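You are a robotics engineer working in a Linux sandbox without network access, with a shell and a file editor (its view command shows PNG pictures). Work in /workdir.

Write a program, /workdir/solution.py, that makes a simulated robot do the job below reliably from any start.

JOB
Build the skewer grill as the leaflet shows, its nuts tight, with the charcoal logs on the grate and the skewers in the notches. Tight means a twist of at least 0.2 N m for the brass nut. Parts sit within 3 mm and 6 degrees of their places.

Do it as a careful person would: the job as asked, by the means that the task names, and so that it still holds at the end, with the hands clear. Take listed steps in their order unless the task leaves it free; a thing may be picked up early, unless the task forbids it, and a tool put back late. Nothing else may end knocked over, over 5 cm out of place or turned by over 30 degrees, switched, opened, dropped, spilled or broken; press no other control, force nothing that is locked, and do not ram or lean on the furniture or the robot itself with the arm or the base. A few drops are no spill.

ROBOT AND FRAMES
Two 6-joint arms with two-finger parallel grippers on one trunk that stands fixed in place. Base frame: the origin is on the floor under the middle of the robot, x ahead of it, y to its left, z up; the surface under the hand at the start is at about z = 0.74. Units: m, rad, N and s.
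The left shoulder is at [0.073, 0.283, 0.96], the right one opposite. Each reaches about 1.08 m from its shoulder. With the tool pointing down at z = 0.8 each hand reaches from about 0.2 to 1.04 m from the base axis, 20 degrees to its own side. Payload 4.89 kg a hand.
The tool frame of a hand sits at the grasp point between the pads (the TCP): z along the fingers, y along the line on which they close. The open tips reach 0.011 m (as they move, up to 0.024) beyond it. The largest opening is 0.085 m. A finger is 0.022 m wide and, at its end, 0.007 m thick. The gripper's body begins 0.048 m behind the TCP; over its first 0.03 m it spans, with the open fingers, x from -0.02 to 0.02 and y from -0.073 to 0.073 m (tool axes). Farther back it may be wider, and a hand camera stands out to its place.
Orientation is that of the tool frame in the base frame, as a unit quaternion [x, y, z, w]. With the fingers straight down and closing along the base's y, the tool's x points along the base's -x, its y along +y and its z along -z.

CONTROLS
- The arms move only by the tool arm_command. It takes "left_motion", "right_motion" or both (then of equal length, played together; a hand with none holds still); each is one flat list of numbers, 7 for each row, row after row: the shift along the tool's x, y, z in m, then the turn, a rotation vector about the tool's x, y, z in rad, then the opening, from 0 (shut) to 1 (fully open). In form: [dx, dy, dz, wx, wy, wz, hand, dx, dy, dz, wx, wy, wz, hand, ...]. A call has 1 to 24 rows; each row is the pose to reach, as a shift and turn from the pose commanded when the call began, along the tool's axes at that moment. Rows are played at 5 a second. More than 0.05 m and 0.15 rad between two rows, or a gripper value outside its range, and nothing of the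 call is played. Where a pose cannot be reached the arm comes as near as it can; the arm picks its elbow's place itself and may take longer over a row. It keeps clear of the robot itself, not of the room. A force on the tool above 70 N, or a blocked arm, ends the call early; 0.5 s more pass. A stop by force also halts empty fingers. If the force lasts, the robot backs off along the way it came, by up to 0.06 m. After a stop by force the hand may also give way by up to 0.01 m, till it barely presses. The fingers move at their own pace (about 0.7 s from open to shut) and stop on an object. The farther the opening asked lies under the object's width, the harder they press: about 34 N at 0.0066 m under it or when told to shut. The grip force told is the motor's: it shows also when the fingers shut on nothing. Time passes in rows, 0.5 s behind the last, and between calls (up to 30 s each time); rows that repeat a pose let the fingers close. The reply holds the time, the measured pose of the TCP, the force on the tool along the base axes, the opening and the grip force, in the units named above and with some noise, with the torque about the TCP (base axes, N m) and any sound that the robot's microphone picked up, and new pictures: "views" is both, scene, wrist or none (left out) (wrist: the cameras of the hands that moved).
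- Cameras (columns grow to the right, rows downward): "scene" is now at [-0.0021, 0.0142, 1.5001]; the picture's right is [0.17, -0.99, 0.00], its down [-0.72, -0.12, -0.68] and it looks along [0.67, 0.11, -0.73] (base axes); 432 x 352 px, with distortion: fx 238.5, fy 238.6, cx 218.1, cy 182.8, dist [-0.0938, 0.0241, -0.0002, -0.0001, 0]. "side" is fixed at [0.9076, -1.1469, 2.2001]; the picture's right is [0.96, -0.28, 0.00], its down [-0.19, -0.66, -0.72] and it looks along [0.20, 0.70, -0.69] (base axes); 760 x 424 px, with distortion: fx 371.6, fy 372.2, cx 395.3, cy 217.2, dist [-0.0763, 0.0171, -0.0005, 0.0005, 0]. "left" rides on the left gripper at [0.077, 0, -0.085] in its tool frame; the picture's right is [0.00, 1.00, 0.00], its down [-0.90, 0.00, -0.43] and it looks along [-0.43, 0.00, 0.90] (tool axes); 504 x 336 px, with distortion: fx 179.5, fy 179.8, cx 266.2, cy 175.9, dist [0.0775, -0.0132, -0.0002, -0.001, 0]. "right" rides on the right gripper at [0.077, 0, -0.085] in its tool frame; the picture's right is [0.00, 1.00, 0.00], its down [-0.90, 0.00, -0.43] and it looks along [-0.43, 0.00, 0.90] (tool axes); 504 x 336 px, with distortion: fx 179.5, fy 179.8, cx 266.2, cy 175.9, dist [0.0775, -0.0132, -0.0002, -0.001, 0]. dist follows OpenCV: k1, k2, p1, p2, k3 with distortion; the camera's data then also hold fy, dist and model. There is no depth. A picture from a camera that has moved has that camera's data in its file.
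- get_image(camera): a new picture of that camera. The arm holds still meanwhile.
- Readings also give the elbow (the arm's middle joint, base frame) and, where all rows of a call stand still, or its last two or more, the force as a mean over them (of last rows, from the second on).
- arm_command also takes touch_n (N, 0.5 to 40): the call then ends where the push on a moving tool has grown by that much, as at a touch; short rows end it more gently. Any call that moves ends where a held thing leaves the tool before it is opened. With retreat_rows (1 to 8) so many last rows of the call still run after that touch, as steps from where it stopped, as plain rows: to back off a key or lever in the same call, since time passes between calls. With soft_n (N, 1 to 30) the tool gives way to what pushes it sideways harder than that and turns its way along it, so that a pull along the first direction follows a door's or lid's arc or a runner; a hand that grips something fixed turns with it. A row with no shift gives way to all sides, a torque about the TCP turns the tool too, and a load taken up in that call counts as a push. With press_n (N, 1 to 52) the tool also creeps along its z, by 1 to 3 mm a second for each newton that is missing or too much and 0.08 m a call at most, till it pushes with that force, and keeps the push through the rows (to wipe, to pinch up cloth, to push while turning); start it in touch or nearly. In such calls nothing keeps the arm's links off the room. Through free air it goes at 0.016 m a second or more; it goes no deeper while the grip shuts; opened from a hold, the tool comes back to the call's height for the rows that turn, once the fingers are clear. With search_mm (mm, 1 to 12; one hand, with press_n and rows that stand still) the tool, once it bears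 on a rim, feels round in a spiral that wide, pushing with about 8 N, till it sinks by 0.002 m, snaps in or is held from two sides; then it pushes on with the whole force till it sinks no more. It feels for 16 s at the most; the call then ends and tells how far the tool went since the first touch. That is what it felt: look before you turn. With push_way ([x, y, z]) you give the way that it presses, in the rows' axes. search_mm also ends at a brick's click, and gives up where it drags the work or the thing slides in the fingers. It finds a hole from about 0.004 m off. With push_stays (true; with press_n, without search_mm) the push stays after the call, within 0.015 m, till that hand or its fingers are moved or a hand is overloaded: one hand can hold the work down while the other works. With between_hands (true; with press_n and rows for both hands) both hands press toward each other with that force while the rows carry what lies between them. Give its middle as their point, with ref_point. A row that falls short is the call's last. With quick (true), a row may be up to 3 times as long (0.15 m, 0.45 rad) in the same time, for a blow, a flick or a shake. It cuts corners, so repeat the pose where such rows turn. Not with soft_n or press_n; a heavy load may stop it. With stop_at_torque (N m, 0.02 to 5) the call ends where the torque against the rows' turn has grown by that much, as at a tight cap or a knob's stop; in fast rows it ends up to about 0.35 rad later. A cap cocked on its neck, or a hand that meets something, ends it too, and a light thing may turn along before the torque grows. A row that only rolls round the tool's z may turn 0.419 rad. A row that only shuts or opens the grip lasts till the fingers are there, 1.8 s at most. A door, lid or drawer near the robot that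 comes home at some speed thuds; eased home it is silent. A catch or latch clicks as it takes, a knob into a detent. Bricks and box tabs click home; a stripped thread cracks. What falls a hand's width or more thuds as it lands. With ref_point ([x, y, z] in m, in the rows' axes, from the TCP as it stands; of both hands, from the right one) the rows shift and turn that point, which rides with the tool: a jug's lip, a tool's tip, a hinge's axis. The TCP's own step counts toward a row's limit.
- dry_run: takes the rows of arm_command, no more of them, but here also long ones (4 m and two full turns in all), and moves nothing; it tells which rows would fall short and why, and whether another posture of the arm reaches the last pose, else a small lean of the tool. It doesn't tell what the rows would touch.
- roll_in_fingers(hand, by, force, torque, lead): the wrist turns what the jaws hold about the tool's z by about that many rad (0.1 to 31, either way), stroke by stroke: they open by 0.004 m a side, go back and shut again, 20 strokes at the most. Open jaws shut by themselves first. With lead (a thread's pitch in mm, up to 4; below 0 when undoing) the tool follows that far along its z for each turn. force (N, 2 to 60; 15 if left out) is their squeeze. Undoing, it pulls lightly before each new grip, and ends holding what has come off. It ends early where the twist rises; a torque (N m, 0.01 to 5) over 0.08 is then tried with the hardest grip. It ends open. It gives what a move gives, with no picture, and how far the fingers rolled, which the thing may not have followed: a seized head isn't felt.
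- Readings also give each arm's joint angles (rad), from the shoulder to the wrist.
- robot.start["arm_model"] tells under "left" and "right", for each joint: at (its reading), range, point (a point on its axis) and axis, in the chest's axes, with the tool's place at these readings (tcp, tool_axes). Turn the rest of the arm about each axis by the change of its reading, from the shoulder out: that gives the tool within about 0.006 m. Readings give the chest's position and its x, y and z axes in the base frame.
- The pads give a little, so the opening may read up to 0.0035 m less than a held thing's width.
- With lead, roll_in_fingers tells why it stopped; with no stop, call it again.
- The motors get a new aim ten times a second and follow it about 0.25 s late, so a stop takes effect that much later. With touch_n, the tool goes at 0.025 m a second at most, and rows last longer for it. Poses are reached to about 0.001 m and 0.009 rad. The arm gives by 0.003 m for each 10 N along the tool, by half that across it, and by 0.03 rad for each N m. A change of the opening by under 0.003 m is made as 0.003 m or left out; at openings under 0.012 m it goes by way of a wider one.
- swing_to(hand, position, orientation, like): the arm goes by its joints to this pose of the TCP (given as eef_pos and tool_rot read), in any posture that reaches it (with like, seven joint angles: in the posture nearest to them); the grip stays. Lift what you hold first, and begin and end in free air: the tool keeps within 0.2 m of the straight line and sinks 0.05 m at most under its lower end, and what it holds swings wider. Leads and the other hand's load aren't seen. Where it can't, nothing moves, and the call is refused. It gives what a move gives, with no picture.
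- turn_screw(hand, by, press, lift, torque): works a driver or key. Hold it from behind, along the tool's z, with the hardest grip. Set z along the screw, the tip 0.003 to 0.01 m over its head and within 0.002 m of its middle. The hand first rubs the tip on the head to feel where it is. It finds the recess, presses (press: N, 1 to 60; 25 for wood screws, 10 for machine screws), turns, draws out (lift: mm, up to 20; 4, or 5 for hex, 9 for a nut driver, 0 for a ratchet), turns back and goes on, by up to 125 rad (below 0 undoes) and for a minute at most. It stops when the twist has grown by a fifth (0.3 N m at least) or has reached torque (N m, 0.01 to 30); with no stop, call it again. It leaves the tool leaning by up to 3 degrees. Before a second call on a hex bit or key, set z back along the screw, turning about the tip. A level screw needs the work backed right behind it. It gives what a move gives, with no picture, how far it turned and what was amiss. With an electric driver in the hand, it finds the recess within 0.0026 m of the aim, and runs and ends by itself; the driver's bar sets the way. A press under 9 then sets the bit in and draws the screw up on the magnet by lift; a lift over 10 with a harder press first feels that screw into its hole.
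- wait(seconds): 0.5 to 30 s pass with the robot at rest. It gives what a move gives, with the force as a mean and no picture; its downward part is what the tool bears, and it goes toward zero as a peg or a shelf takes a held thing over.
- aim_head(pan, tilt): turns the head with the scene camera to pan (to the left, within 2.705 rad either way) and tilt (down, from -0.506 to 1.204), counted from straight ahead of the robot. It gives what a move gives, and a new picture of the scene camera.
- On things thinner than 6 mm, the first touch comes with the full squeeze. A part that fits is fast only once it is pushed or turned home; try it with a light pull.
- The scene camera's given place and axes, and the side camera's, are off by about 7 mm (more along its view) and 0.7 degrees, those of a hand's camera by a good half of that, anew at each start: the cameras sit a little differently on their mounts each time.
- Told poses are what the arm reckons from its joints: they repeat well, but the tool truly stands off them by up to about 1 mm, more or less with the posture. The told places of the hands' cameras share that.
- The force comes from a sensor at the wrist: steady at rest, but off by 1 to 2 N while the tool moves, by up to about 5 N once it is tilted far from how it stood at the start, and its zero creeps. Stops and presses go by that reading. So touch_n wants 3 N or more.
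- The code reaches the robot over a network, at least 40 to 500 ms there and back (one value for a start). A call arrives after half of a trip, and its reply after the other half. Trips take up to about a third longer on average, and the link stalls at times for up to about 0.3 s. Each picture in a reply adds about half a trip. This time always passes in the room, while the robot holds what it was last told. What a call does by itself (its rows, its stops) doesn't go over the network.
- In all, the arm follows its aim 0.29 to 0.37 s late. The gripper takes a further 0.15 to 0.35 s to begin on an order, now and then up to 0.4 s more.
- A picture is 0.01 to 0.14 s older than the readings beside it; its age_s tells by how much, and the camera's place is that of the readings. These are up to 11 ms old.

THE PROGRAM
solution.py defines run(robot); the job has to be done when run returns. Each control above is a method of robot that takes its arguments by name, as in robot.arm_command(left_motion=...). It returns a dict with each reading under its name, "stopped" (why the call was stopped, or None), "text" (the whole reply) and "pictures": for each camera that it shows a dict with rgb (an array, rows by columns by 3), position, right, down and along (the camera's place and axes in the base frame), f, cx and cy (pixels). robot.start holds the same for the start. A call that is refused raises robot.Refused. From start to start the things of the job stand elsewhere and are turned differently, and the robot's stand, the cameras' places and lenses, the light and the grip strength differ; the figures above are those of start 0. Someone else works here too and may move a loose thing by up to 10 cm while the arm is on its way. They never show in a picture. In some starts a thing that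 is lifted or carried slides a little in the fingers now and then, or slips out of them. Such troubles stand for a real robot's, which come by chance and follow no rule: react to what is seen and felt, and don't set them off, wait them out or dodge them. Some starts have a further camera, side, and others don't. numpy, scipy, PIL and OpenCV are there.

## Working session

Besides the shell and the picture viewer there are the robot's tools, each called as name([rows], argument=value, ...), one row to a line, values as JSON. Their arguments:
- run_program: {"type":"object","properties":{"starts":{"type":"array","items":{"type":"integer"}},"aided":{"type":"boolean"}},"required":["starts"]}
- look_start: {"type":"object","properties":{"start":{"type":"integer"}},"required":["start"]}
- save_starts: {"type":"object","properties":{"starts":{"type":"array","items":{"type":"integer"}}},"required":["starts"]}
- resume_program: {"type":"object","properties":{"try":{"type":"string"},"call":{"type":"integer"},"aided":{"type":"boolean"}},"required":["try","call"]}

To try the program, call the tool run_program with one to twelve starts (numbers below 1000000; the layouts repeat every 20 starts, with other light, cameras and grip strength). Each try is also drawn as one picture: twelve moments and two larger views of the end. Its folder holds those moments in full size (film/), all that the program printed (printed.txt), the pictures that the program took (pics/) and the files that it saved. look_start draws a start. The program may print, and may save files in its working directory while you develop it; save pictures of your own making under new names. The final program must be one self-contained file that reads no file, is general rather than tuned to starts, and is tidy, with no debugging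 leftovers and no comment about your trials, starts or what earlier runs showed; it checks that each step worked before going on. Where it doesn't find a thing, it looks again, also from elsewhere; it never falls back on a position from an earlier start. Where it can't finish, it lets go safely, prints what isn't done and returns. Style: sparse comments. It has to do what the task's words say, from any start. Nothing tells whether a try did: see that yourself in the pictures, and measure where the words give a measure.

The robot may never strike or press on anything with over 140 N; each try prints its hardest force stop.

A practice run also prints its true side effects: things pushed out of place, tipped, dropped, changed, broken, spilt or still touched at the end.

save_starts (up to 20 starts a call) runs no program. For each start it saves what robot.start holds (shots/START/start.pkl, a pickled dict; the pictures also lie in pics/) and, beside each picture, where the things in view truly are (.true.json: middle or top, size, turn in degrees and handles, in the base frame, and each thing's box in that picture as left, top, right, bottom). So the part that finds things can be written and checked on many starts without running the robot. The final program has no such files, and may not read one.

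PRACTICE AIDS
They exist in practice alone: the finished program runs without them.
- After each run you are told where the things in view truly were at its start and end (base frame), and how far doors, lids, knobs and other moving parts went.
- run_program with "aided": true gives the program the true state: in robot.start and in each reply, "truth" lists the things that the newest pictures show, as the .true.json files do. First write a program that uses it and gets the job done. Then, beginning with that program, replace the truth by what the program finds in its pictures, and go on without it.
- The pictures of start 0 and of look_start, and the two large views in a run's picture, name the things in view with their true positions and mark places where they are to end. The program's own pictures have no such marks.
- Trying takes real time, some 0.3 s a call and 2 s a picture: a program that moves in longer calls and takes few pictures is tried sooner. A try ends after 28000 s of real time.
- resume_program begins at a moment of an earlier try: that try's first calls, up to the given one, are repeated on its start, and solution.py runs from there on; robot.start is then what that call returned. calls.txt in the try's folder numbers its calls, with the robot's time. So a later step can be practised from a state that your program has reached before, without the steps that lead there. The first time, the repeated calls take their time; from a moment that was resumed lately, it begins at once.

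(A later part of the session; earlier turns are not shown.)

View /workdir/view/a.png

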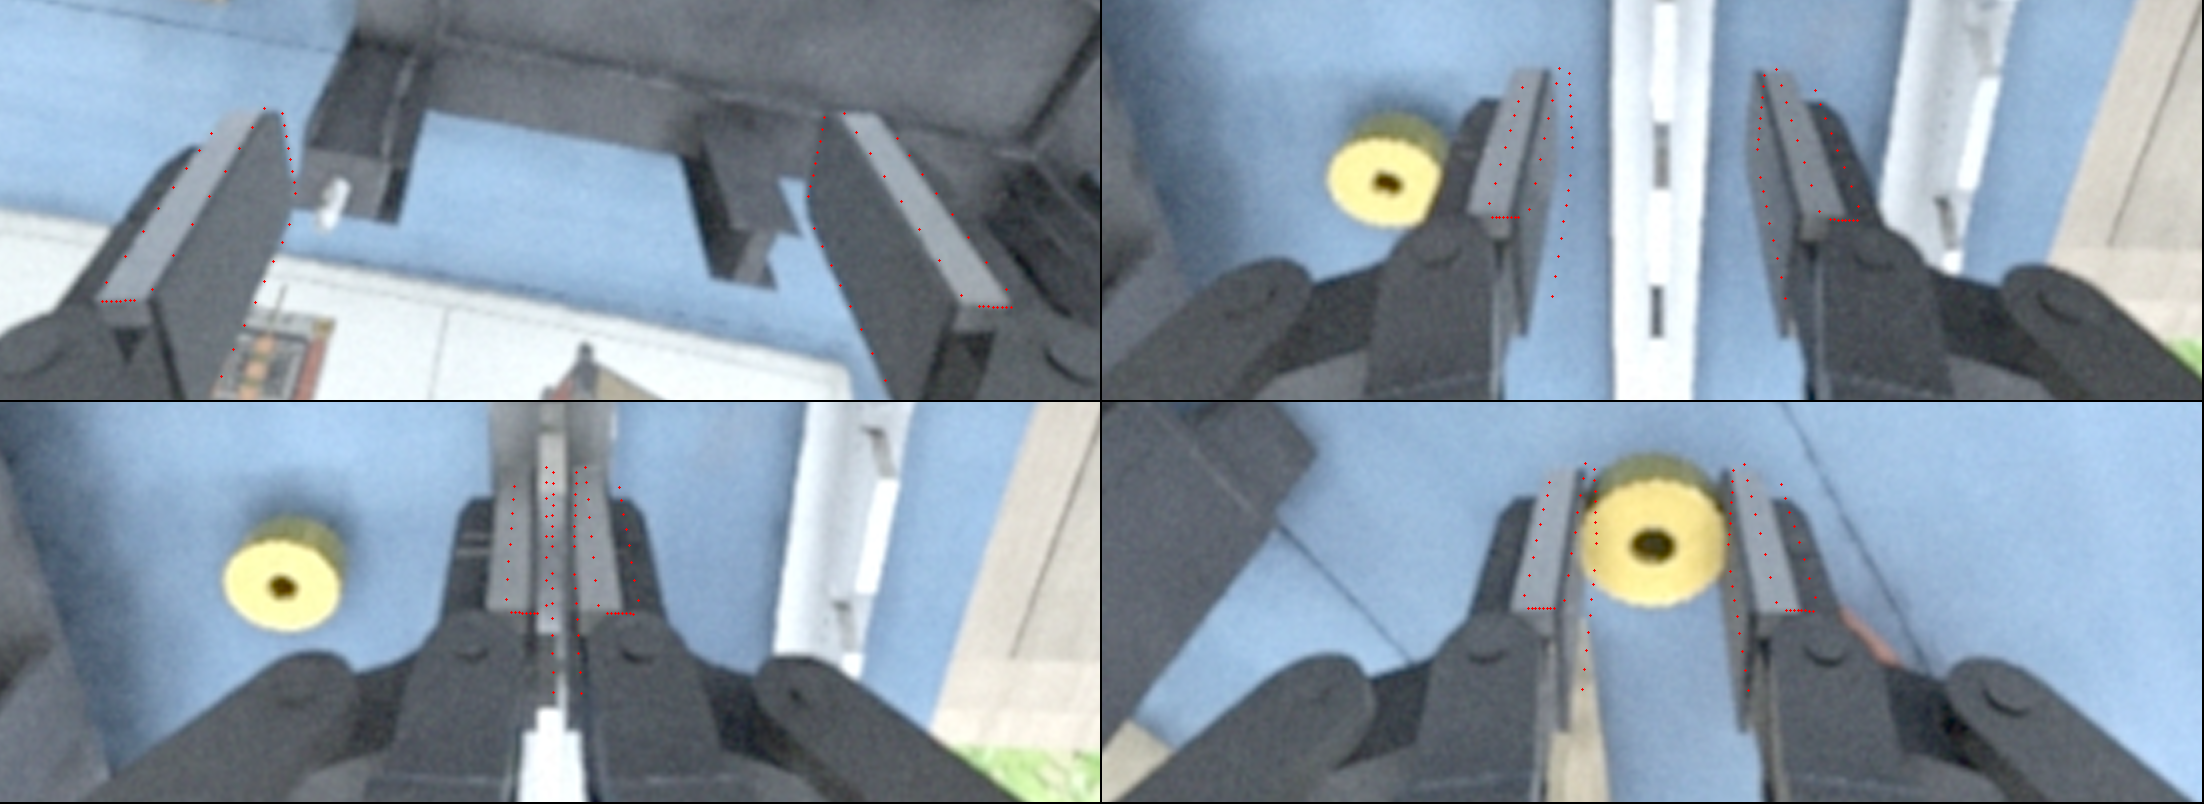

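```bash
cd /workdir && ls && wc -l src/*.py && cat src/10_shapes.py
```

```text
build.py
dev
geo.py
grid.py
leaf.py
mont.py
pics
runs
shots
solution.py
src
start0
up.py
view
  184 src/10_shapes.py
  209 src/20_views.py
  137 src/30_find.py
  131 src/40_arm.py
  285 src/50_job.py
  946 total
"""Builds the skewer grill: grate, logs, bricks, rails, nuts and skewers, in the leaflet's order."""
import copy
import itertools

import cv2
import numpy as np
from scipy.spatial import ConvexHull
from scipy.spatial.transform import Rotation

MM = 0.001
TABLE = 0.74


def pose(xyz=(0, 0, 0), yaw=0.0, pitch=0.0, roll=0.0):
    T = np.eye(4)
    T[:3, :3] = Rotation.from_euler('ZYX', [yaw, pitch, roll]).as_matrix()
    T[:3, 3] = xyz
    return T


def inv(T):
    out = np.eye(4)
    out[:3, :3] = T[:3, :3].T
    out[:3, 3] = -T[:3, 3] @ T[:3, :3]
    return out


def apply(T, points):
    return np.asarray(points) @ T[:3, :3].T + T[:3, 3]


def twist(x):
    T = np.eye(4)
    T[:3, :3] = Rotation.from_rotvec(x[3:]).as_matrix()
    T[:3, 3] = x[:3]
    return T


def untwist(T):
    return np.r_[T[:3, 3], Rotation.from_matrix(T[:3, :3]).as_rotvec()]


def yaw_of(T):
    return np.arctan2(T[1, 0], T[0, 0])


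def wrap(angle, period=2 * np.pi):
    return (angle + period / 2) % period - period / 2


def unit(v):
    return v / (np.linalg.norm(v, axis=-1, keepdims=True) + 1e-12)


# ---------------------------------------------------------------- shapes, in mm

def box(x, y, z):
    return np.array(list(itertools.product(x, y, z)), float)


def prism(radius, ends, sides=16, axis=2, phase=0.0):
    a = phase + np.arange(sides) * 2 * np.pi / sides
    points = np.array([(radius * np.cos(t), radius * np.sin(t), e) for t in a for e in ends])
    return np.roll(points, axis + 1, axis=1)


def mirrored(solids, x=(1, -1), y=(1, -1)):
    return [s * (a, b, 1) for s in solids for a in x for b in y]


class Shape:
    """A union of convex solids, with points along the edges that a camera can see."""

    def __init__(self, solids, holes=(), step=2.5):
        self.solids = [s * MM for s in solids]
        hulls = [ConvexHull(s) for s in self.solids]
        faces = [np.unique(h.equations.round(7), axis=0) for h in hulls]
        most = max(map(len, faces))
        self.planes = np.array([f[np.arange(most) % len(f)] for f in faces])
        corners = np.vstack(self.solids)
        self.low, self.high = corners.min(0), corners.max(0)
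        self.middle = (self.low + self.high) / 2
        self.radius = np.linalg.norm(corners - self.middle, axis=1).max()
        edges = np.array([e for h in hulls for e in self.edges_of(h, step * MM)])
        p, n1, n2 = edges[:, 0], edges[:, 2], edges[:, 3]
        cos = (n1 * n2).sum(1, keepdims=True)
        for way in (unit(n1 + n2), unit(n1 - n2 * cos) - 0.3 * n2, unit(n2 - n1 * cos) - 0.3 * n1):
            edges[self.depth(p + 0.2 * MM * way) > 0, 1] = 0
        rims = [[np.array([x + r * np.cos(t), y + r * np.sin(t), z]) * MM, (-np.sin(t), np.cos(t), 0), (0, 0, 1), (0, 0, 1)]
                for x, y, z, r in holes for t in np.arange(16) * np.pi / 8]
        smooth = np.r_[cos[:, 0] > 0.8, np.zeros(len(rims), bool)]
        edges = np.concatenate([edges, np.reshape(rims, (-1, 4, 3))])
        keep = edges[:, 1].any(1)
        self.points, self.tangents, self.n1, self.n2 = edges[keep].transpose(1, 0, 2)
        self.smooth = smooth[keep]
        volume = np.array([h.volume for h in hulls])
        random = np.random.default_rng(0)
        self.inner = np.array([random.dirichlet(np.full(len(self.solids[k]), 1.5 / len(self.solids[k]))) @ self.solids[k] * 0.9
                               + self.solids[k].mean(0) * 0.1 for k in random.choice(len(hulls), 150, p=volume / volume.sum())])

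    @staticmethod
    def edges_of(hull, step):
        for i, corners in enumerate(hull.simplices):
            for k, j in enumerate(hull.neighbors[i]):
                n1, n2 = hull.equations[i, :3], hull.equations[j, :3]
                if j > i and n1 @ n2 < 0.9999:
                    a, b = hull.points[np.delete(corners, k)]
                    count = max(1, round(np.linalg.norm(b - a) / step))
                    for t in (np.arange(count) + 0.5) / count:
                        yield a + (b - a) * t, unit(b - a), n1, n2

    def depth(self, points):
        """How far each point lies inside; below zero for points outside."""
        return -(self.planes[..., :3] @ points.T + self.planes[..., 3:]).max(1).min(0)

    def hides(self, eye, points, margin=0.0):
        planes = self.planes.astype(np.float32)
        rays = (points - eye).astype(np.float32)
        slope = planes[..., :3] @ rays.T
        t = (margin - planes[..., :3] @ eye - planes[..., 3]).astype(np.float32)[..., None] / np.where(slope == 0, 1e-9, slope)
        enter = np.where(slope < 0, t, 0).max(1)
        leave = np.where(slope >= 0, t, 1).min(1)
        return (enter < np.minimum(leave, 1) - 1e-4).any(0)


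FLOOR, KERB, POST, STUD = 28.1, 37.0, 89.3, 106.0
STUD_U, STUD_V = 135.2, 58.0
NOTCHES = (-69, -23, 23, 69)


def frame_shape():
    u0, u1, v0, v1, up = 122.8, 147.5, 45.6, 70.4, (FLOOR, POST)
    corner = [box((u0, u1), (v0, v1), up), prism(3, (POST, STUD)) + (STUD_U, STUD_V, 0),
              box((u0 - 8, u0), (v0, v0 + 2), up), box((u0 - 8, u0), (v1 - 2, v1), up),
              box((u0, u0 + 2), (v0 - 8, v0), up), box((u1 - 2, u1), (v0 - 8, v0), up)]
    side = [box((-4, 4), (v0, v1), up), box((-12, 12), (v0, v0 + 2), up), box((-12, 12), (v1 - 2, v1), up),
            box((-117.5, 117.5), (31, 33.8), (FLOOR, KERB))]
    end = [box((114.6, 117.5), (-31, 31), (FLOOR, KERB))]
    plate = box((-u1, u1), (-v1, v1), (FLOOR - 4, FLOOR))
    return Shape([plate] + mirrored(corner) + mirrored(side, x=(1,)) + mirrored(end, y=(1,)), step=3)


def grate_shape():
    bars = [box((u - 2.85, u + 2.85), (-24, 24), (10, 18)) for u in np.linspace(-109.65, 109.65, 17)]
    return Shape(mirrored([box((-112.5, 112.5), (24, 29), (0, 18))], x=(1,)) + bars, step=4)


def rail_shape():
    fin = (-2.15, 2.15)
    teeth = [(-92, -92, -77.5, -71.5)] + [(u - 20.5, u - 14.5, u + 14.5, u + 20.5) for u in (-46, 0, 46)] + [(71.5, 77.5, 92, 92)]
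    solids = [np.vstack([box((a, d), fin, (12,)), box((b, c), fin, (22,))]) for a, b, c, d in teeth]
    solids += [box((-148, 148), (-11, 11), (0, 5)), box((-92, 92), fin, (5, 12))]
    return Shape(solids, holes=[(s * STUD_U, 0, 5, 3.65) for s in (1, -1)])


def skewer_shape():
    meat = [prism(11.7, (u - 10, u + 10), 12, 0) for u in (-28.5, 0, 28.5)]
    return Shape([prism(2, (-100, 100), 12, 0)] + meat)


SHAPES = {
    'frame': frame_shape(),
    'grate': grate_shape(),
    'log': Shape([prism(16.1, (-30, 30), 6, 0) + (0, 0, 14)]),
    'long brick': Shape([box((-58, 58), (-9, 9), (0, 60))]),
    'short brick': Shape([box((-44.5, 44.5), (-9, 9), (0, 60))]),
    'rail': rail_shape(),
    'nut': Shape([prism(12.65, (0, 14.2), 24)], holes=[(0, 0, 14.2, 3.35)]),
    'skewer': skewer_shape(),
    'leaflet': Shape([np.vstack([box((-210, 210), (0, 1), (5,)), box((-210, 210), (152, 153), (268,))])], step=10),
}


class Thing:
    def __init__(self, kind, T):
        self.kind, self.shape, self.T = kind, SHAPES[kind], T

    @property
    def middle(self):
        return apply(self.T, self.shape.middle)

    def footprint(self):
        corners = apply(self.T, box(*zip(self.shape.low, self.shape.high)))
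        return cv2.convexHull(corners[:, :2].astype(np.float32))[:, 0]
```

```bash
cd /workdir && cat src/20_views.py src/30_find.py
```

```text
# ---------------------------------------------------------------- the gripper, in its tool frame

STROKE = 0.0852


def tip_reach(opening):
    return 0.011 + np.sqrt(0.0575 ** 2 - (opening / 2 - 0.0057) ** 2) - 0.044


def finger_solids(opening):
    h, tip = opening / 2 / MM, tip_reach(opening) / MM
    pad = box((-11, 11), (h, h + 7), (tip - 38, tip))
    back = np.vstack([box((-11, 11), (h + 2, h + 7.5), (tip - 4,)), box((-13.5, 13.5), (h + 2, h + 12.5), (tip - 12, tip - 44))])
    link = np.vstack([box((-20, 20), (h + 4, h + 14), (tip - 38,)), box((-20, 20), (h - 2, h + 33), (tip - 50,)),
                      box((-20, 20), (5, 73), (-90,)), box((-14, 14), (64 + h / 5,), (-70,))])
    return mirrored([pad, back, link], x=(1,))


PALM = [box((-30, 30), (-38, 38), (-95, -56)), prism(39, (-200, -90), 12)]
HOUSINGS = [box((63, 99), (-21, 21), (-124, -80)), box((-60, -30), (-25, 25), (-130, -78))]


# ---------------------------------------------------------------- pictures

class Camera:
    """A hand camera; `error` is how it truly sits against its told place."""

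    def __init__(self):
        self.error = np.eye(4)
        self.blue = None


class View:
    def __init__(self, camera, picture, tool, opening):
        self.camera, self.tool, self.opening = camera, tool, opening
        self.told = camera_pose(picture)
        self.rgb = np.asarray(picture['rgb'], np.uint8)
        self.focal = np.array([picture['f'], picture.get('fy', picture['f'])])
        self.centre = np.array([picture['cx'], picture['cy']])
        self.dist = np.asarray(picture.get('dist', np.zeros(5)), float)
        self.size = np.array(self.rgb.shape[1::-1])
        self.free = np.zeros(self.rgb.shape[:2], np.uint8)
        self.free[3:-3, 3:-3] = 1
        for solid in finger_solids(opening) + PALM[:1]:
            outline = self.outline(apply(tool, solid * MM))
            cv2.fillConvexPoly(self.free, outline, 0)
            cv2.polylines(self.free, [outline], True, 0, 7)

    @property
    def T(self):
        return self.told @ self.camera.error

    def project(self, points):
        c = apply(inv(self.T), points)
        xy = c[..., :2] / np.maximum(c[..., 2:], 1e-3)
        x, y, r2 = xy[..., 0], xy[..., 1], (xy ** 2).sum(-1)
        k1, k2, p1, p2, k3 = self.dist
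        r2 = np.minimum(r2, 3.5)
        gain = 1 + r2 * (k1 + r2 * (k2 + r2 * k3))
        near = r2 < 3.5
        bent = np.stack([x * gain + near * (2 * p1 * x * y + p2 * (r2 + 2 * x * x)),
                         y * gain + near * (2 * p2 * x * y + p1 * (r2 + 2 * y * y))], -1)
        return np.clip(bent * self.focal + self.centre, -5000, 5000)

    def outline(self, corners):
        steps = np.linspace(0, 1, 5)[:, None, None, None]
        points = (corners[:, None] * steps + corners[None] * (1 - steps)).reshape(-1, 3)
        points = points[apply(inv(self.T), points)[:, 2] > 0.004]
        if len(points) < 3:
            return np.full((1, 1, 2), -100, np.int32)
        return cv2.convexHull(self.project(points).round().astype(np.int32))

    def shows(self, pixels):
        at = np.clip(pixels.round().astype(int), 0, self.size - 1)
        return self.free[at[..., 1], at[..., 0]] > 0

    def gradient(self):
        image = cv2.GaussianBlur(np.sqrt(self.rgb.astype(np.float32) + 25), (0, 0), 0.6)
        return [cv2.Sobel(image, -1, *d, ksize=3, scale=1 / 8) for d in ((1, 0), (0, 1))]


def camera_pose(picture):
    u, _, v = np.linalg.svd(np.array([picture['right'], picture['down'], picture['along']], float).T)
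    T = pose(picture['position'])
    T[:3, :3] = u @ v
    return T


def sample(image, pixels, how=cv2.INTER_LINEAR):
    pixels = pixels.astype(np.float32)
    return cv2.remap(image, pixels[..., 0], pixels[..., 1], how, borderMode=cv2.BORDER_REPLICATE)


def unhidden(view, points, things, own=None):
    eye = view.T[:3, 3]
    seen = view.shows(view.project(points))
    for thing in things:
        rays, to = points[seen] - eye, thing.middle - eye
        along = np.clip(rays @ to / (rays ** 2).sum(1), 0, 1)
        close = np.flatnonzero(seen)[np.linalg.norm(rays * along[:, None] - to, axis=1) < thing.shape.radius + 0.004]
        if len(close):
            back = inv(thing.T)
            margin = -0.1 * MM if thing is own else 0.3 * MM
            seen[close] = ~thing.shape.hides(apply(back, eye), apply(back, points[close]), margin)
    return seen


# ---------------------------------------------------------------- fitting shapes to the edges in pictures

ON_TABLE = np.array([0.05, 0.05, 1e-5, 1e-5, 1e-5, 1.0])


class Edges:
    """The edge points of one thing that one view should show."""

    def __init__(self, thing, view, gradient, others):
        self.thing, self.view, self.gradient = thing, view, gradient
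        shape = thing.shape
        toward = apply(inv(thing.T), view.T[:3, 3]) - shape.points
        f1, f2 = (shape.n1 * toward).sum(1) > 0, (shape.n2 * toward).sum(1) > 0
        index = np.flatnonzero((f1 != f2) | (f1 & f2 & ~shape.smooth))
        index = index[unhidden(view, apply(thing.T, shape.points[index]), others, thing)]
        self.points, self.tangents, self.rim = shape.points[index], shape.tangents[index], (f1 != f2)[index]

    def measure(self, reach):
        T = self.thing.T
        return nearest_edges(self.view, self.gradient, apply(T, self.points), self.tangents @ T[:3, :3].T, reach)


def nearest_edges(view, gradient, points, tangents, reach):
    """Per point: its place, pixels per metre of shift, pixels to the edge found, and a weight."""
    at = view.project(points)
    J = (view.project(points[:, None] + np.eye(3) * 1e-5) - at[:, None]) / 1e-5
    tangent = np.einsum('nij,ni->nj', J, tangents)
    normal = unit(tangent)[:, ::-1] * (1, -1)
    steps = np.arange(-2 * reach - 1, 2 * reach + 1.1, 0.5)
    pixels = at[:, None] + normal[:, None] * steps[:, None]
    strength = across(gradient, pixels, normal[:, None])
    a, b, c = strength[:, :-2], strength[:, 1:-1], strength[:, 2:]
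    score = (b >= a) * (b > c) * np.sqrt(b) * np.exp(-0.5 * (steps[1:-1] / reach) ** 2) * view.shows(pixels[:, 1:-1])
    best = np.arange(len(at)), score.argmax(1)
    a, b, c = a[best], b[best], c[best]
    offset = steps[1:-1][best[1]] + 0.25 * (a - c) / np.minimum(a - 2 * b + c, -1e-6)
    weight = (score[best] > 0) * b ** 2 / (b ** 2 + 0.6 ** 2) * np.minimum(np.linalg.norm(tangent, axis=1) * 0.0025, 1.5)
    return points, np.einsum('nij,nj->ni', J, normal), offset * (weight > 0), weight


def across(gradient, pixels, normal):
    gx, gy = (sample(g, pixels, cv2.INTER_CUBIC) for g in gradient)
    return np.linalg.norm(gx * normal[..., :1] + gy * normal[..., 1:], axis=-1)


def fit(things, views, others=(), slack=ON_TABLE, cameras=(), reaches=(3, 3, 2, 2, 1.5, 1, 1, 1)):
    """Moves the things, and the cameras named, till their edges lie on those of the pictures."""
    movers = list(things) + list(cameras)
    began = [t.T for t in things]
    prior = np.concatenate([slack] * len(things) + [[0.006, 0.006, 0.008, 0.01, 0.01, 0.01]] * len(cameras)) ** -2.0
    gradients = [v.gradient() for v in views]
    scene = list(things) + [t for t in others if t not in things]
    for turn, reach in enumerate(reaches):
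        if turn % 4 == 0:
            sets = [Edges(t, v, g, scene) for t in things for v, g in zip(views, gradients)]
            sets = [e for e in sets if len(e.points) > 3]
        rows = []
        for e in sets:
            points, g, offset, weight = e.measure(reach)
            weight = weight * np.where(e.rim, 1, 0.5) * np.where(points[:, 2] < TABLE + 0.002, 0.3, 1)
            blocks = [(e.thing, e.thing.T, 1)] + [(e.view.camera, e.view.T, -1)] * (e.view.camera in cameras)
            J = np.hstack([s * np.hstack([g @ T[:3, :3], np.cross(points - T[:3, 3], g) @ T[:3, :3]]) for _, T, s in blocks])
            rows.append((np.concatenate([6 * movers.index(m) + np.arange(6) for m, _, _ in blocks]), J, offset, weight))
        drift = np.concatenate([untwist(inv(T) @ t.T) for t, T in zip(things, began)] + [untwist(c.error) for c in cameras])
        step = np.zeros(len(prior))
        for _ in range(4):
            H, b = np.diag(prior), -prior * drift
            for index, J, offset, weight in rows:
                w = weight / (1 + ((offset - J @ step[index]) / (0.4 * reach)) ** 2)
                H[np.ix_(index, index)] += (J.T * w) @ J
                b[index] += (J.T * w) @ offset
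            step = np.linalg.solve(H, b)
        for mover, x in zip(movers, step.reshape(-1, 6)):
            if mover in things:
                mover.T = mover.T @ twist(x)
            else:
                mover.error = mover.error @ twist(x)


# Edges of an open finger's pad that the hand camera sees, in the tool frame.
PAD_EDGES = [((11, 43.9, -25.5), (11, 43.9, 7.5)), ((11, 49.15, -24.5), (11, 49.15, 1.5)), ((11, 45, -26.9), (11, 48.3, -26.9)),
             ((-8, 42.6, 10.5), (8, 42.6, 10.5)), ((-11, 42.65, -19.5), (-11, 42.65, 6.5))]


def centre_on_pads(views):
    """Shifts a camera so that the open fingers lie where its pictures show them."""
    view = copy.copy(views[0])
    view.rgb, view.free = np.median([v.rgb for v in views], axis=0), np.ones_like(view.free)
    ends = apply(view.tool, np.vstack(mirrored([np.array(PAD_EDGES) * MM], x=(1,))))
    points = np.linspace(ends[:, 0], ends[:, 1], 8).reshape(-1, 3)
    tangents = np.tile(unit(ends[:, 1] - ends[:, 0]), (8, 1))
    gradient = view.gradient()
    normal = unit(view.project(points + 1e-4 * tangents) - view.project(points))[:, ::-1] * (1, -1)
    shifts = np.mgrid[-12:13, -12:13, -12:13].reshape(3, -1).T * 0.5 * MM
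    shift = shifts[np.sqrt(across(gradient, view.project(points + shifts[:, None]), normal)).mean(1).argmax()]
    for _ in range(4):
        _, J, offset, weight = nearest_edges(view, gradient, points + shift, tangents, 1.5)
        weighted = J.T * weight / (1 + (offset / 0.5) ** 2)
        shift = shift + np.linalg.solve(weighted @ J + 1e4 * np.eye(3), weighted @ offset)
    view.camera.error = view.camera.error @ pose(-shift @ view.T[:3, :3])


# ---------------------------------------------------------------- finding things by colour

BLUE, DARK, GREY, BEIGE, RED, MEAT, BRASS, GREEN, UNSEEN = range(9)

# Class, then mean and spread of ln(R/G), ln(G/B) and ln(brightness), all counted from the table's colour.
COLOURS = [(BLUE, (0.0, 0.0, -0.2), (0.055, 0.05, 0.5)), (DARK, (0.2, 0.15, -0.95), (0.05, 0.05, 0.3)),
           (GREY, (0.22, 0.21, 0.15), (0.05, 0.05, 0.35)), (BEIGE, (0.31, 0.4, 0.0), (0.05, 0.055, 0.45)),
           (BEIGE, (0.23, 0.32, 0.45), (0.05, 0.045, 0.12)), (RED, (0.72, 0.43, -0.3), (0.08, 0.07, 0.5)),
           (MEAT, (0.5, 0.53, 0.0), (0.07, 0.07, 0.4)), (BRASS, (0.38, 0.9, 0.0), (0.08, 0.17, 0.5)),
           (GREEN, (0.05, 0.65, -0.3), (0.1, 0.2, 0.5))]

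# Classes of a thing's colour, height of the plan in which it is looked for, and its length and width there.
LOOKS = {'frame': ((DARK,), 28, 295, 141), 'grate': ((DARK, GREY, BEIGE), 12, 225, 58), 'log': ((DARK,), 20, 60, 28),
         'long brick': ((BEIGE,), 57, 116, 18), 'short brick': ((RED,), 57, 89, 18), 'rail': ((GREY, DARK), 5, 296, 22),
         'nut': ((BRASS,), 12, 22, 22), 'skewer': ((MEAT, GREEN), 22, 78, 22), 'leaflet': ((GREY,), 5, 420, 40)}
CELL = 2.5 * MM
WORKTOP = (0.2, 1.25, -0.85, 0.9)


def labels(view):
    if not hasattr(view, 'labels'):
        image = cv2.GaussianBlur(view.rgb.astype(np.float32), (0, 0), 0.7) + 8
        bluish = (image[..., 2] > 1.12 * image[..., 0]) & (image[..., 1] > 1.06 * image[..., 0]) & (image[..., 2] > 80) & (view.free > 0)
        if bluish.mean() > 0.08 or view.camera.blue is None:
            view.camera.blue = np.median(image[bluish], axis=0) if bluish.any() else np.array([115, 140, 170])
        r, g, b = np.log(image / view.camera.blue).astype(np.float32).transpose(2, 0, 1)
        features = np.stack([r - g, g - b, (r + g + b) / 3], -1)
        cost = [(((features - np.float32(mean)) / np.float32(spread)) ** 2).sum(-1) for _, mean, spread in COLOURS]
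        view.labels = np.array([c[0] for c in COLOURS], np.uint8)[np.argmin(cost, axis=0)]
        view.labels[view.free == 0] = UNSEEN
    return view.labels


def plan_view(views, classes, z, area):
    """For each cell of a level plane, the share of the views that show these classes there."""
    x0, x1, y0, y1 = area
    rows, cols = int((x1 - x0) / CELL / 4) + 1, int((y1 - y0) / CELL / 4) + 1
    i, j = np.mgrid[:rows, :cols] * 4 + 1.5
    points = np.stack([x0 + i * CELL, y0 + j * CELL, np.full(i.shape, z)], -1)
    value, trust = np.zeros(9, np.float32), np.full(9, 0.5, np.float32)
    value[list(classes)] = trust[list(classes)] = trust[BLUE] = 1
    trust[UNSEEN] = 0
    total, weight = 0, 0.02
    for view in views:
        pixels, steep = (cv2.resize(a.astype(np.float32), None, fx=4, fy=4)
                         for a in (view.project(points), unit(view.T[:3, 3] - points)[..., 2] ** 3))
        seen = sample(labels(view), pixels, cv2.INTER_NEAREST)
        total, weight = total + value[seen] * steep, weight + trust[seen] * steep
    return total / weight


def table_outline(views):
    blue = cv2.morphologyEx((plan_view(views, (BLUE,), TABLE, WORKTOP) > 0.6).astype(np.uint8), cv2.MORPH_OPEN, np.ones((9, 9)))
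    _, parts, stats, _ = cv2.connectedComponentsWithStats(blue)
    cells = np.argwhere(np.isin(parts, 1 + np.flatnonzero(stats[1:, 4] > 0.2 * stats[1:, 4].max(initial=0))))
    return (cv2.boxPoints(cv2.minAreaRect(cells.astype(np.float32))) * CELL + WORKTOP[::2]).astype(np.float32)


def proposals(kind, views, area, count, allowed, z=None):
    """The likeliest places of a kind of thing: rectangles of its colour with none around them."""
    classes, height, length, width = LOOKS[kind]
    plan = plan_view(views, classes, TABLE + height * MM if z is None else z, area)
    a, b = length * MM / CELL / 2, width * MM / CELL / 2
    size = int(np.hypot(a, b)) + 7
    i, j = np.mgrid[-size:size + 1, -size:size + 1]
    span = np.pi * {'nut': 0.01, 'leaflet': 2}.get(kind, 1)
    yaws = np.arange(0, span, min(0.25, 2.5 / a))
    best, turn = np.full(plan.shape, -1, np.float32), np.zeros(plan.shape)
    for yaw in yaws:
        u, v = i * np.cos(yaw) + j * np.sin(yaw), j * np.cos(yaw) - i * np.sin(yaw)
        out = np.maximum(abs(u) - a, abs(v) - b)
        inside, ring = out < -0.3, (out > 0.8) & (out < 5)
        sides, ends = ring & (abs(u) < a) & ((v < 0) | (kind != 'leaflet')), ring & (abs(v) < b)
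        kernel = inside / inside.sum() - 0.7 * sides / sides.sum() - 0.3 * ends / ends.sum()
        score = cv2.filter2D(plan, -1, kernel.astype(np.float32), borderType=cv2.BORDER_CONSTANT)
        turn[score > best] = yaw
        best = np.maximum(best, score)
    found = []
    i, j = np.indices(best.shape)
    best[~allowed(np.stack([area[0] + i * CELL, area[2] + j * CELL], -1))] = -1
    for _ in range(count):
        at = np.unravel_index(best.argmax(), best.shape)
        if best[at] < 0.25:
            break
        yaw = turn[at]
        T = pose((area[0] + at[0] * CELL, area[2] + at[1] * CELL, TABLE), yaw)
        found.append(Thing(kind, T @ pose({'skewer': (0, 0, 0.019), 'leaflet': (0, -0.02, 0)}.get(kind, (0, 0, 0)))))
        found[-1].score = float(best[at])
        u, v = (i - at[0]) * np.cos(yaw) + (j - at[1]) * np.sin(yaw), (j - at[1]) * np.cos(yaw) - (i - at[0]) * np.sin(yaw)
        best[(abs(u) < 1.6 * a) & (abs(v) < 1.6 * b)] = -1
    return found


def within(outline, xy, margin=0.0):
    """Whether points lie inside a convex outline, by at least the margin."""
    inward = unit(np.roll(outline, -1, 0) - outline)[:, ::-1] * (-1, 1)
    inward *= np.sign(inward[0] @ (outline.mean(0) - outline[0]))
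    return (xy @ inward.T - (outline * inward).sum(1)).min(-1) > margin


def evidence(thing, views, others):
    """How well the pictures bear a thing out where it is believed to be: 0 to 1, or None if it is out of sight."""
    others = [t for t in others if t is not thing]
    colours, edges = [], []
    for view in views:
        points = apply(thing.T, thing.shape.inner)
        points = points[unhidden(view, points, others)]
        e = Edges(thing, view, view.gradient(), others + [thing])
        if len(points) > 10 and e.rim.sum() > 5:
            colours.append(np.isin(sample(labels(view), view.project(points)[None], cv2.INTER_NEAREST)[0], LOOKS[thing.kind][0]))
            _, _, offset, weight = e.measure(1.5)
            edges.append(((abs(offset) < 1.2) & (weight > 0.15))[e.rim])
    return min(1, 0.15 + np.concatenate(colours).mean()) * np.concatenate(edges).mean() if colours else None


def find(kind, count, views, known, table, area=WORKTOP, sure=0.5):
    """Up to `count` things of a kind that lie on the table and are not yet known."""
    def allowed(xy):
        free = within(table, xy, 0.06 if kind == 'leaflet' else 0.003)
        for thing in known:
            free &= ~within(thing.footprint(), xy, -0.005)
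        return free

    found = proposals(kind, views, area, count + (2 if sure else 0), allowed)
    if not sure:
        return found
    for thing in found:
        near = sorted(views, key=lambda v: np.linalg.norm(v.T[:3, 3] - thing.middle))[:10]
        fit([thing], near, known + found, reaches=(5, 4, 3, 2, 2, 1.5, 1, 1))
        thing.score = evidence(thing, near, known) or 0
    kept = []
    for thing in sorted(found, key=lambda t: -t.score):
        if thing.score > sure and not any(within(t.footprint(), thing.middle[:2], -0.003) for t in kept):
            kept.append(thing)
    return kept[:count]
```

```bash
cd /workdir && cat src/40_arm.py
```

```text
# ---------------------------------------------------------------- arms

DOWN = np.diag([-1.0, 1.0, -1.0, 1.0])
GRIPPERS = {}
WEDGE = Shape([np.vstack([box((-213, 213), (-4, 165), (0,)), box((-213, 213), (148, 165), (272,))])], step=12)


class Trouble(Exception):
    pass


def gripper(opening):
    key = round(opening / 0.002)
    if key not in GRIPPERS:
        GRIPPERS[key] = Shape(finger_solids(key * 0.002) + PALM + HOUSINGS, step=7)
    return GRIPPERS[key]


def clearance(shape, T, things, enough=0.03):
    """The least gap between a shape at T and the things; below zero where they overlap."""
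    least, middle = enough, apply(T, shape.middle)
    for thing in things:
        other = WEDGE if thing.kind == 'leaflet' else thing.shape
        if np.linalg.norm(thing.middle - middle) > shape.radius + other.radius + enough:
            continue
        between = inv(thing.T) @ T
        for solid, points in ((other, apply(between, shape.points)), (shape, apply(inv(between), other.points))):
            points = points[((points > solid.low - enough) & (points < solid.high + enough)).all(1)]
            if len(points):
                least = min(least, -solid.depth(points).max())
    return least


def lean_and_yaw(T):
    up = -T[:3, 2]
    lean = unit(np.cross((0, 0, 1), up)) * np.arccos(np.clip(up[2], -1, 1))
    return lean, yaw_of(twist(np.r_[0, 0, 0, -lean]) @ T @ DOWN)


def tool_pose(xyz, yaw, lean=(0, 0, 0)):
    return twist(np.r_[xyz, lean]) @ pose(yaw=yaw) @ DOWN


def raised(T, dz):
    return pose((0, 0, dz)) @ T


class Arm:
    def __init__(self, robot, side):
        self.robot, self.side, self.sign = robot, side, 1 if side == 'left' else -1
        model = robot.start['arm_model'][side]
        self.base = np.add(robot.start['chest position'], model['point'][0])
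        tool = pose(robot.start[side + '_eef_pos'])
        tool[:3, :3] = Rotation.from_matrix(np.transpose(model['tool_axes'])).as_matrix()
        self.mount = inv(tool) @ camera_pose(robot.start['pictures'][side])
        self.camera = Camera()
        self.grip, self.held, self.hold = STROKE, None, None
        self.read(robot.start)

    def read(self, reply):
        side = self.side
        self.T = pose(reply[side + '_eef_pos'])
        self.T[:3, :3] = Rotation.from_quat(reply[side + '_tool_rot']).as_matrix()
        self.opening, self.force = reply[side + '_opening'], np.array(reply[side + '_force'])
        self.stopped, self.view = reply['stopped'], None
        picture = (reply.get('pictures') or {}).get(side)
        if picture:
            self.T[:3, :3] = (camera_pose(picture) @ inv(self.mount))[:3, :3]
            self.view = View(self.camera, picture, self.T, self.opening)
        if self.held:
            self.held.T = self.T @ self.hold
        return reply

    def posture(self, T):
        """The arm's heading, how far it is stretched, and the turn of its last joint, for a tool pose."""
        wrist = T[:3, 3] - 0.242 * T[:3, 2] - self.base
        heading = np.arctan2(wrist[1], wrist[0]) + self.sign * np.arcsin(min(1, 0.134 / np.hypot(*wrist[:2])))
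        c, s = np.cos(heading), np.sin(heading)
        joint = wrist - 0.1 * unit(np.cross(T[:3, 2], (-s, c, 0)))
        return heading, np.hypot(joint @ (c, s, 0), joint[2]), wrap(lean_and_yaw(T)[1] - heading)

    def strain(self, *poses):
        """Zero for easy poses, 1 at the limits of reach, more beyond them."""
        postures = [self.posture(T) for T in poses]
        return max(max(0, (span - 0.7) / 0.108, (0.3 - span) / 0.1, (abs(roll) - 2.6) / 0.33) for _, span, roll in postures)

    def line(self, A, B, step=0.04):
        (lean_a, _), (lean_b, _) = lean_and_yaw(A), lean_and_yaw(B)
        (head_a, _, roll_a), (head_b, _, roll_b) = self.posture(A), self.posture(B)
        turn = abs(head_b + roll_b - head_a - roll_a) + 0.3 * abs(head_b - head_a) + np.linalg.norm(lean_b - lean_a)
        count = max(np.linalg.norm(B[:3, 3] - A[:3, 3]) / step, turn / 0.13, 1)
        if count <= 1.5:
            shares = np.arange(1, np.ceil(count) + 1) / np.ceil(count)
        else:
            shares = np.cumsum([0.5] + [1] * int(np.ceil(count - 1)) + [0.5])
        out = []
        for t in shares / shares[-1]:
            xyz, lean = A[:3, 3] + t * (B[:3, 3] - A[:3, 3]), lean_a + t * (lean_b - lean_a)
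            heading = self.posture(tool_pose(xyz, 0, lean))[0]
            out.append(tool_pose(xyz, heading + roll_a + t * (roll_b - roll_a), lean))
        return out

    def path(self, goals, step=0.04):
        return [T for A, B in zip([self.T] + goals, goals) for T in self.line(A, B, step)]

    def rows(self, poses):
        return [float(x) for T in poses for x in (*untwist(inv(self.T) @ T), self.grip / STROKE)]

    def move(self, *goals, step=0.04, look=False, grip=None, **options):
        if grip is not None:
            self.grip = float(np.clip(grip, 0, STROKE))
        poses = self.path(list(goals), step) if goals else [self.T]
        return play({self: poses}, look, **options)


def play(paths, look=False, **options):
    """Plays the arms' paths together. Returns the last reply; a stop ends the paths early."""
    count = max(map(len, paths.values())) + look
    for first in range(0, count, 24):
        rows = range(first, min(first + 24, count))
        motions = {arm.side + '_motion': arm.rows([poses[min(i, len(poses) - 1)] for i in rows]) for arm, poses in paths.items()}
        if look and rows[-1] == count - 1:
            options['views'] = 'wrist'
        reply = next(iter(paths)).robot.arm_command(**motions, **options)
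        for arm in paths:
            arm.read(reply)
        if reply['stopped']:
            break
    return reply
```

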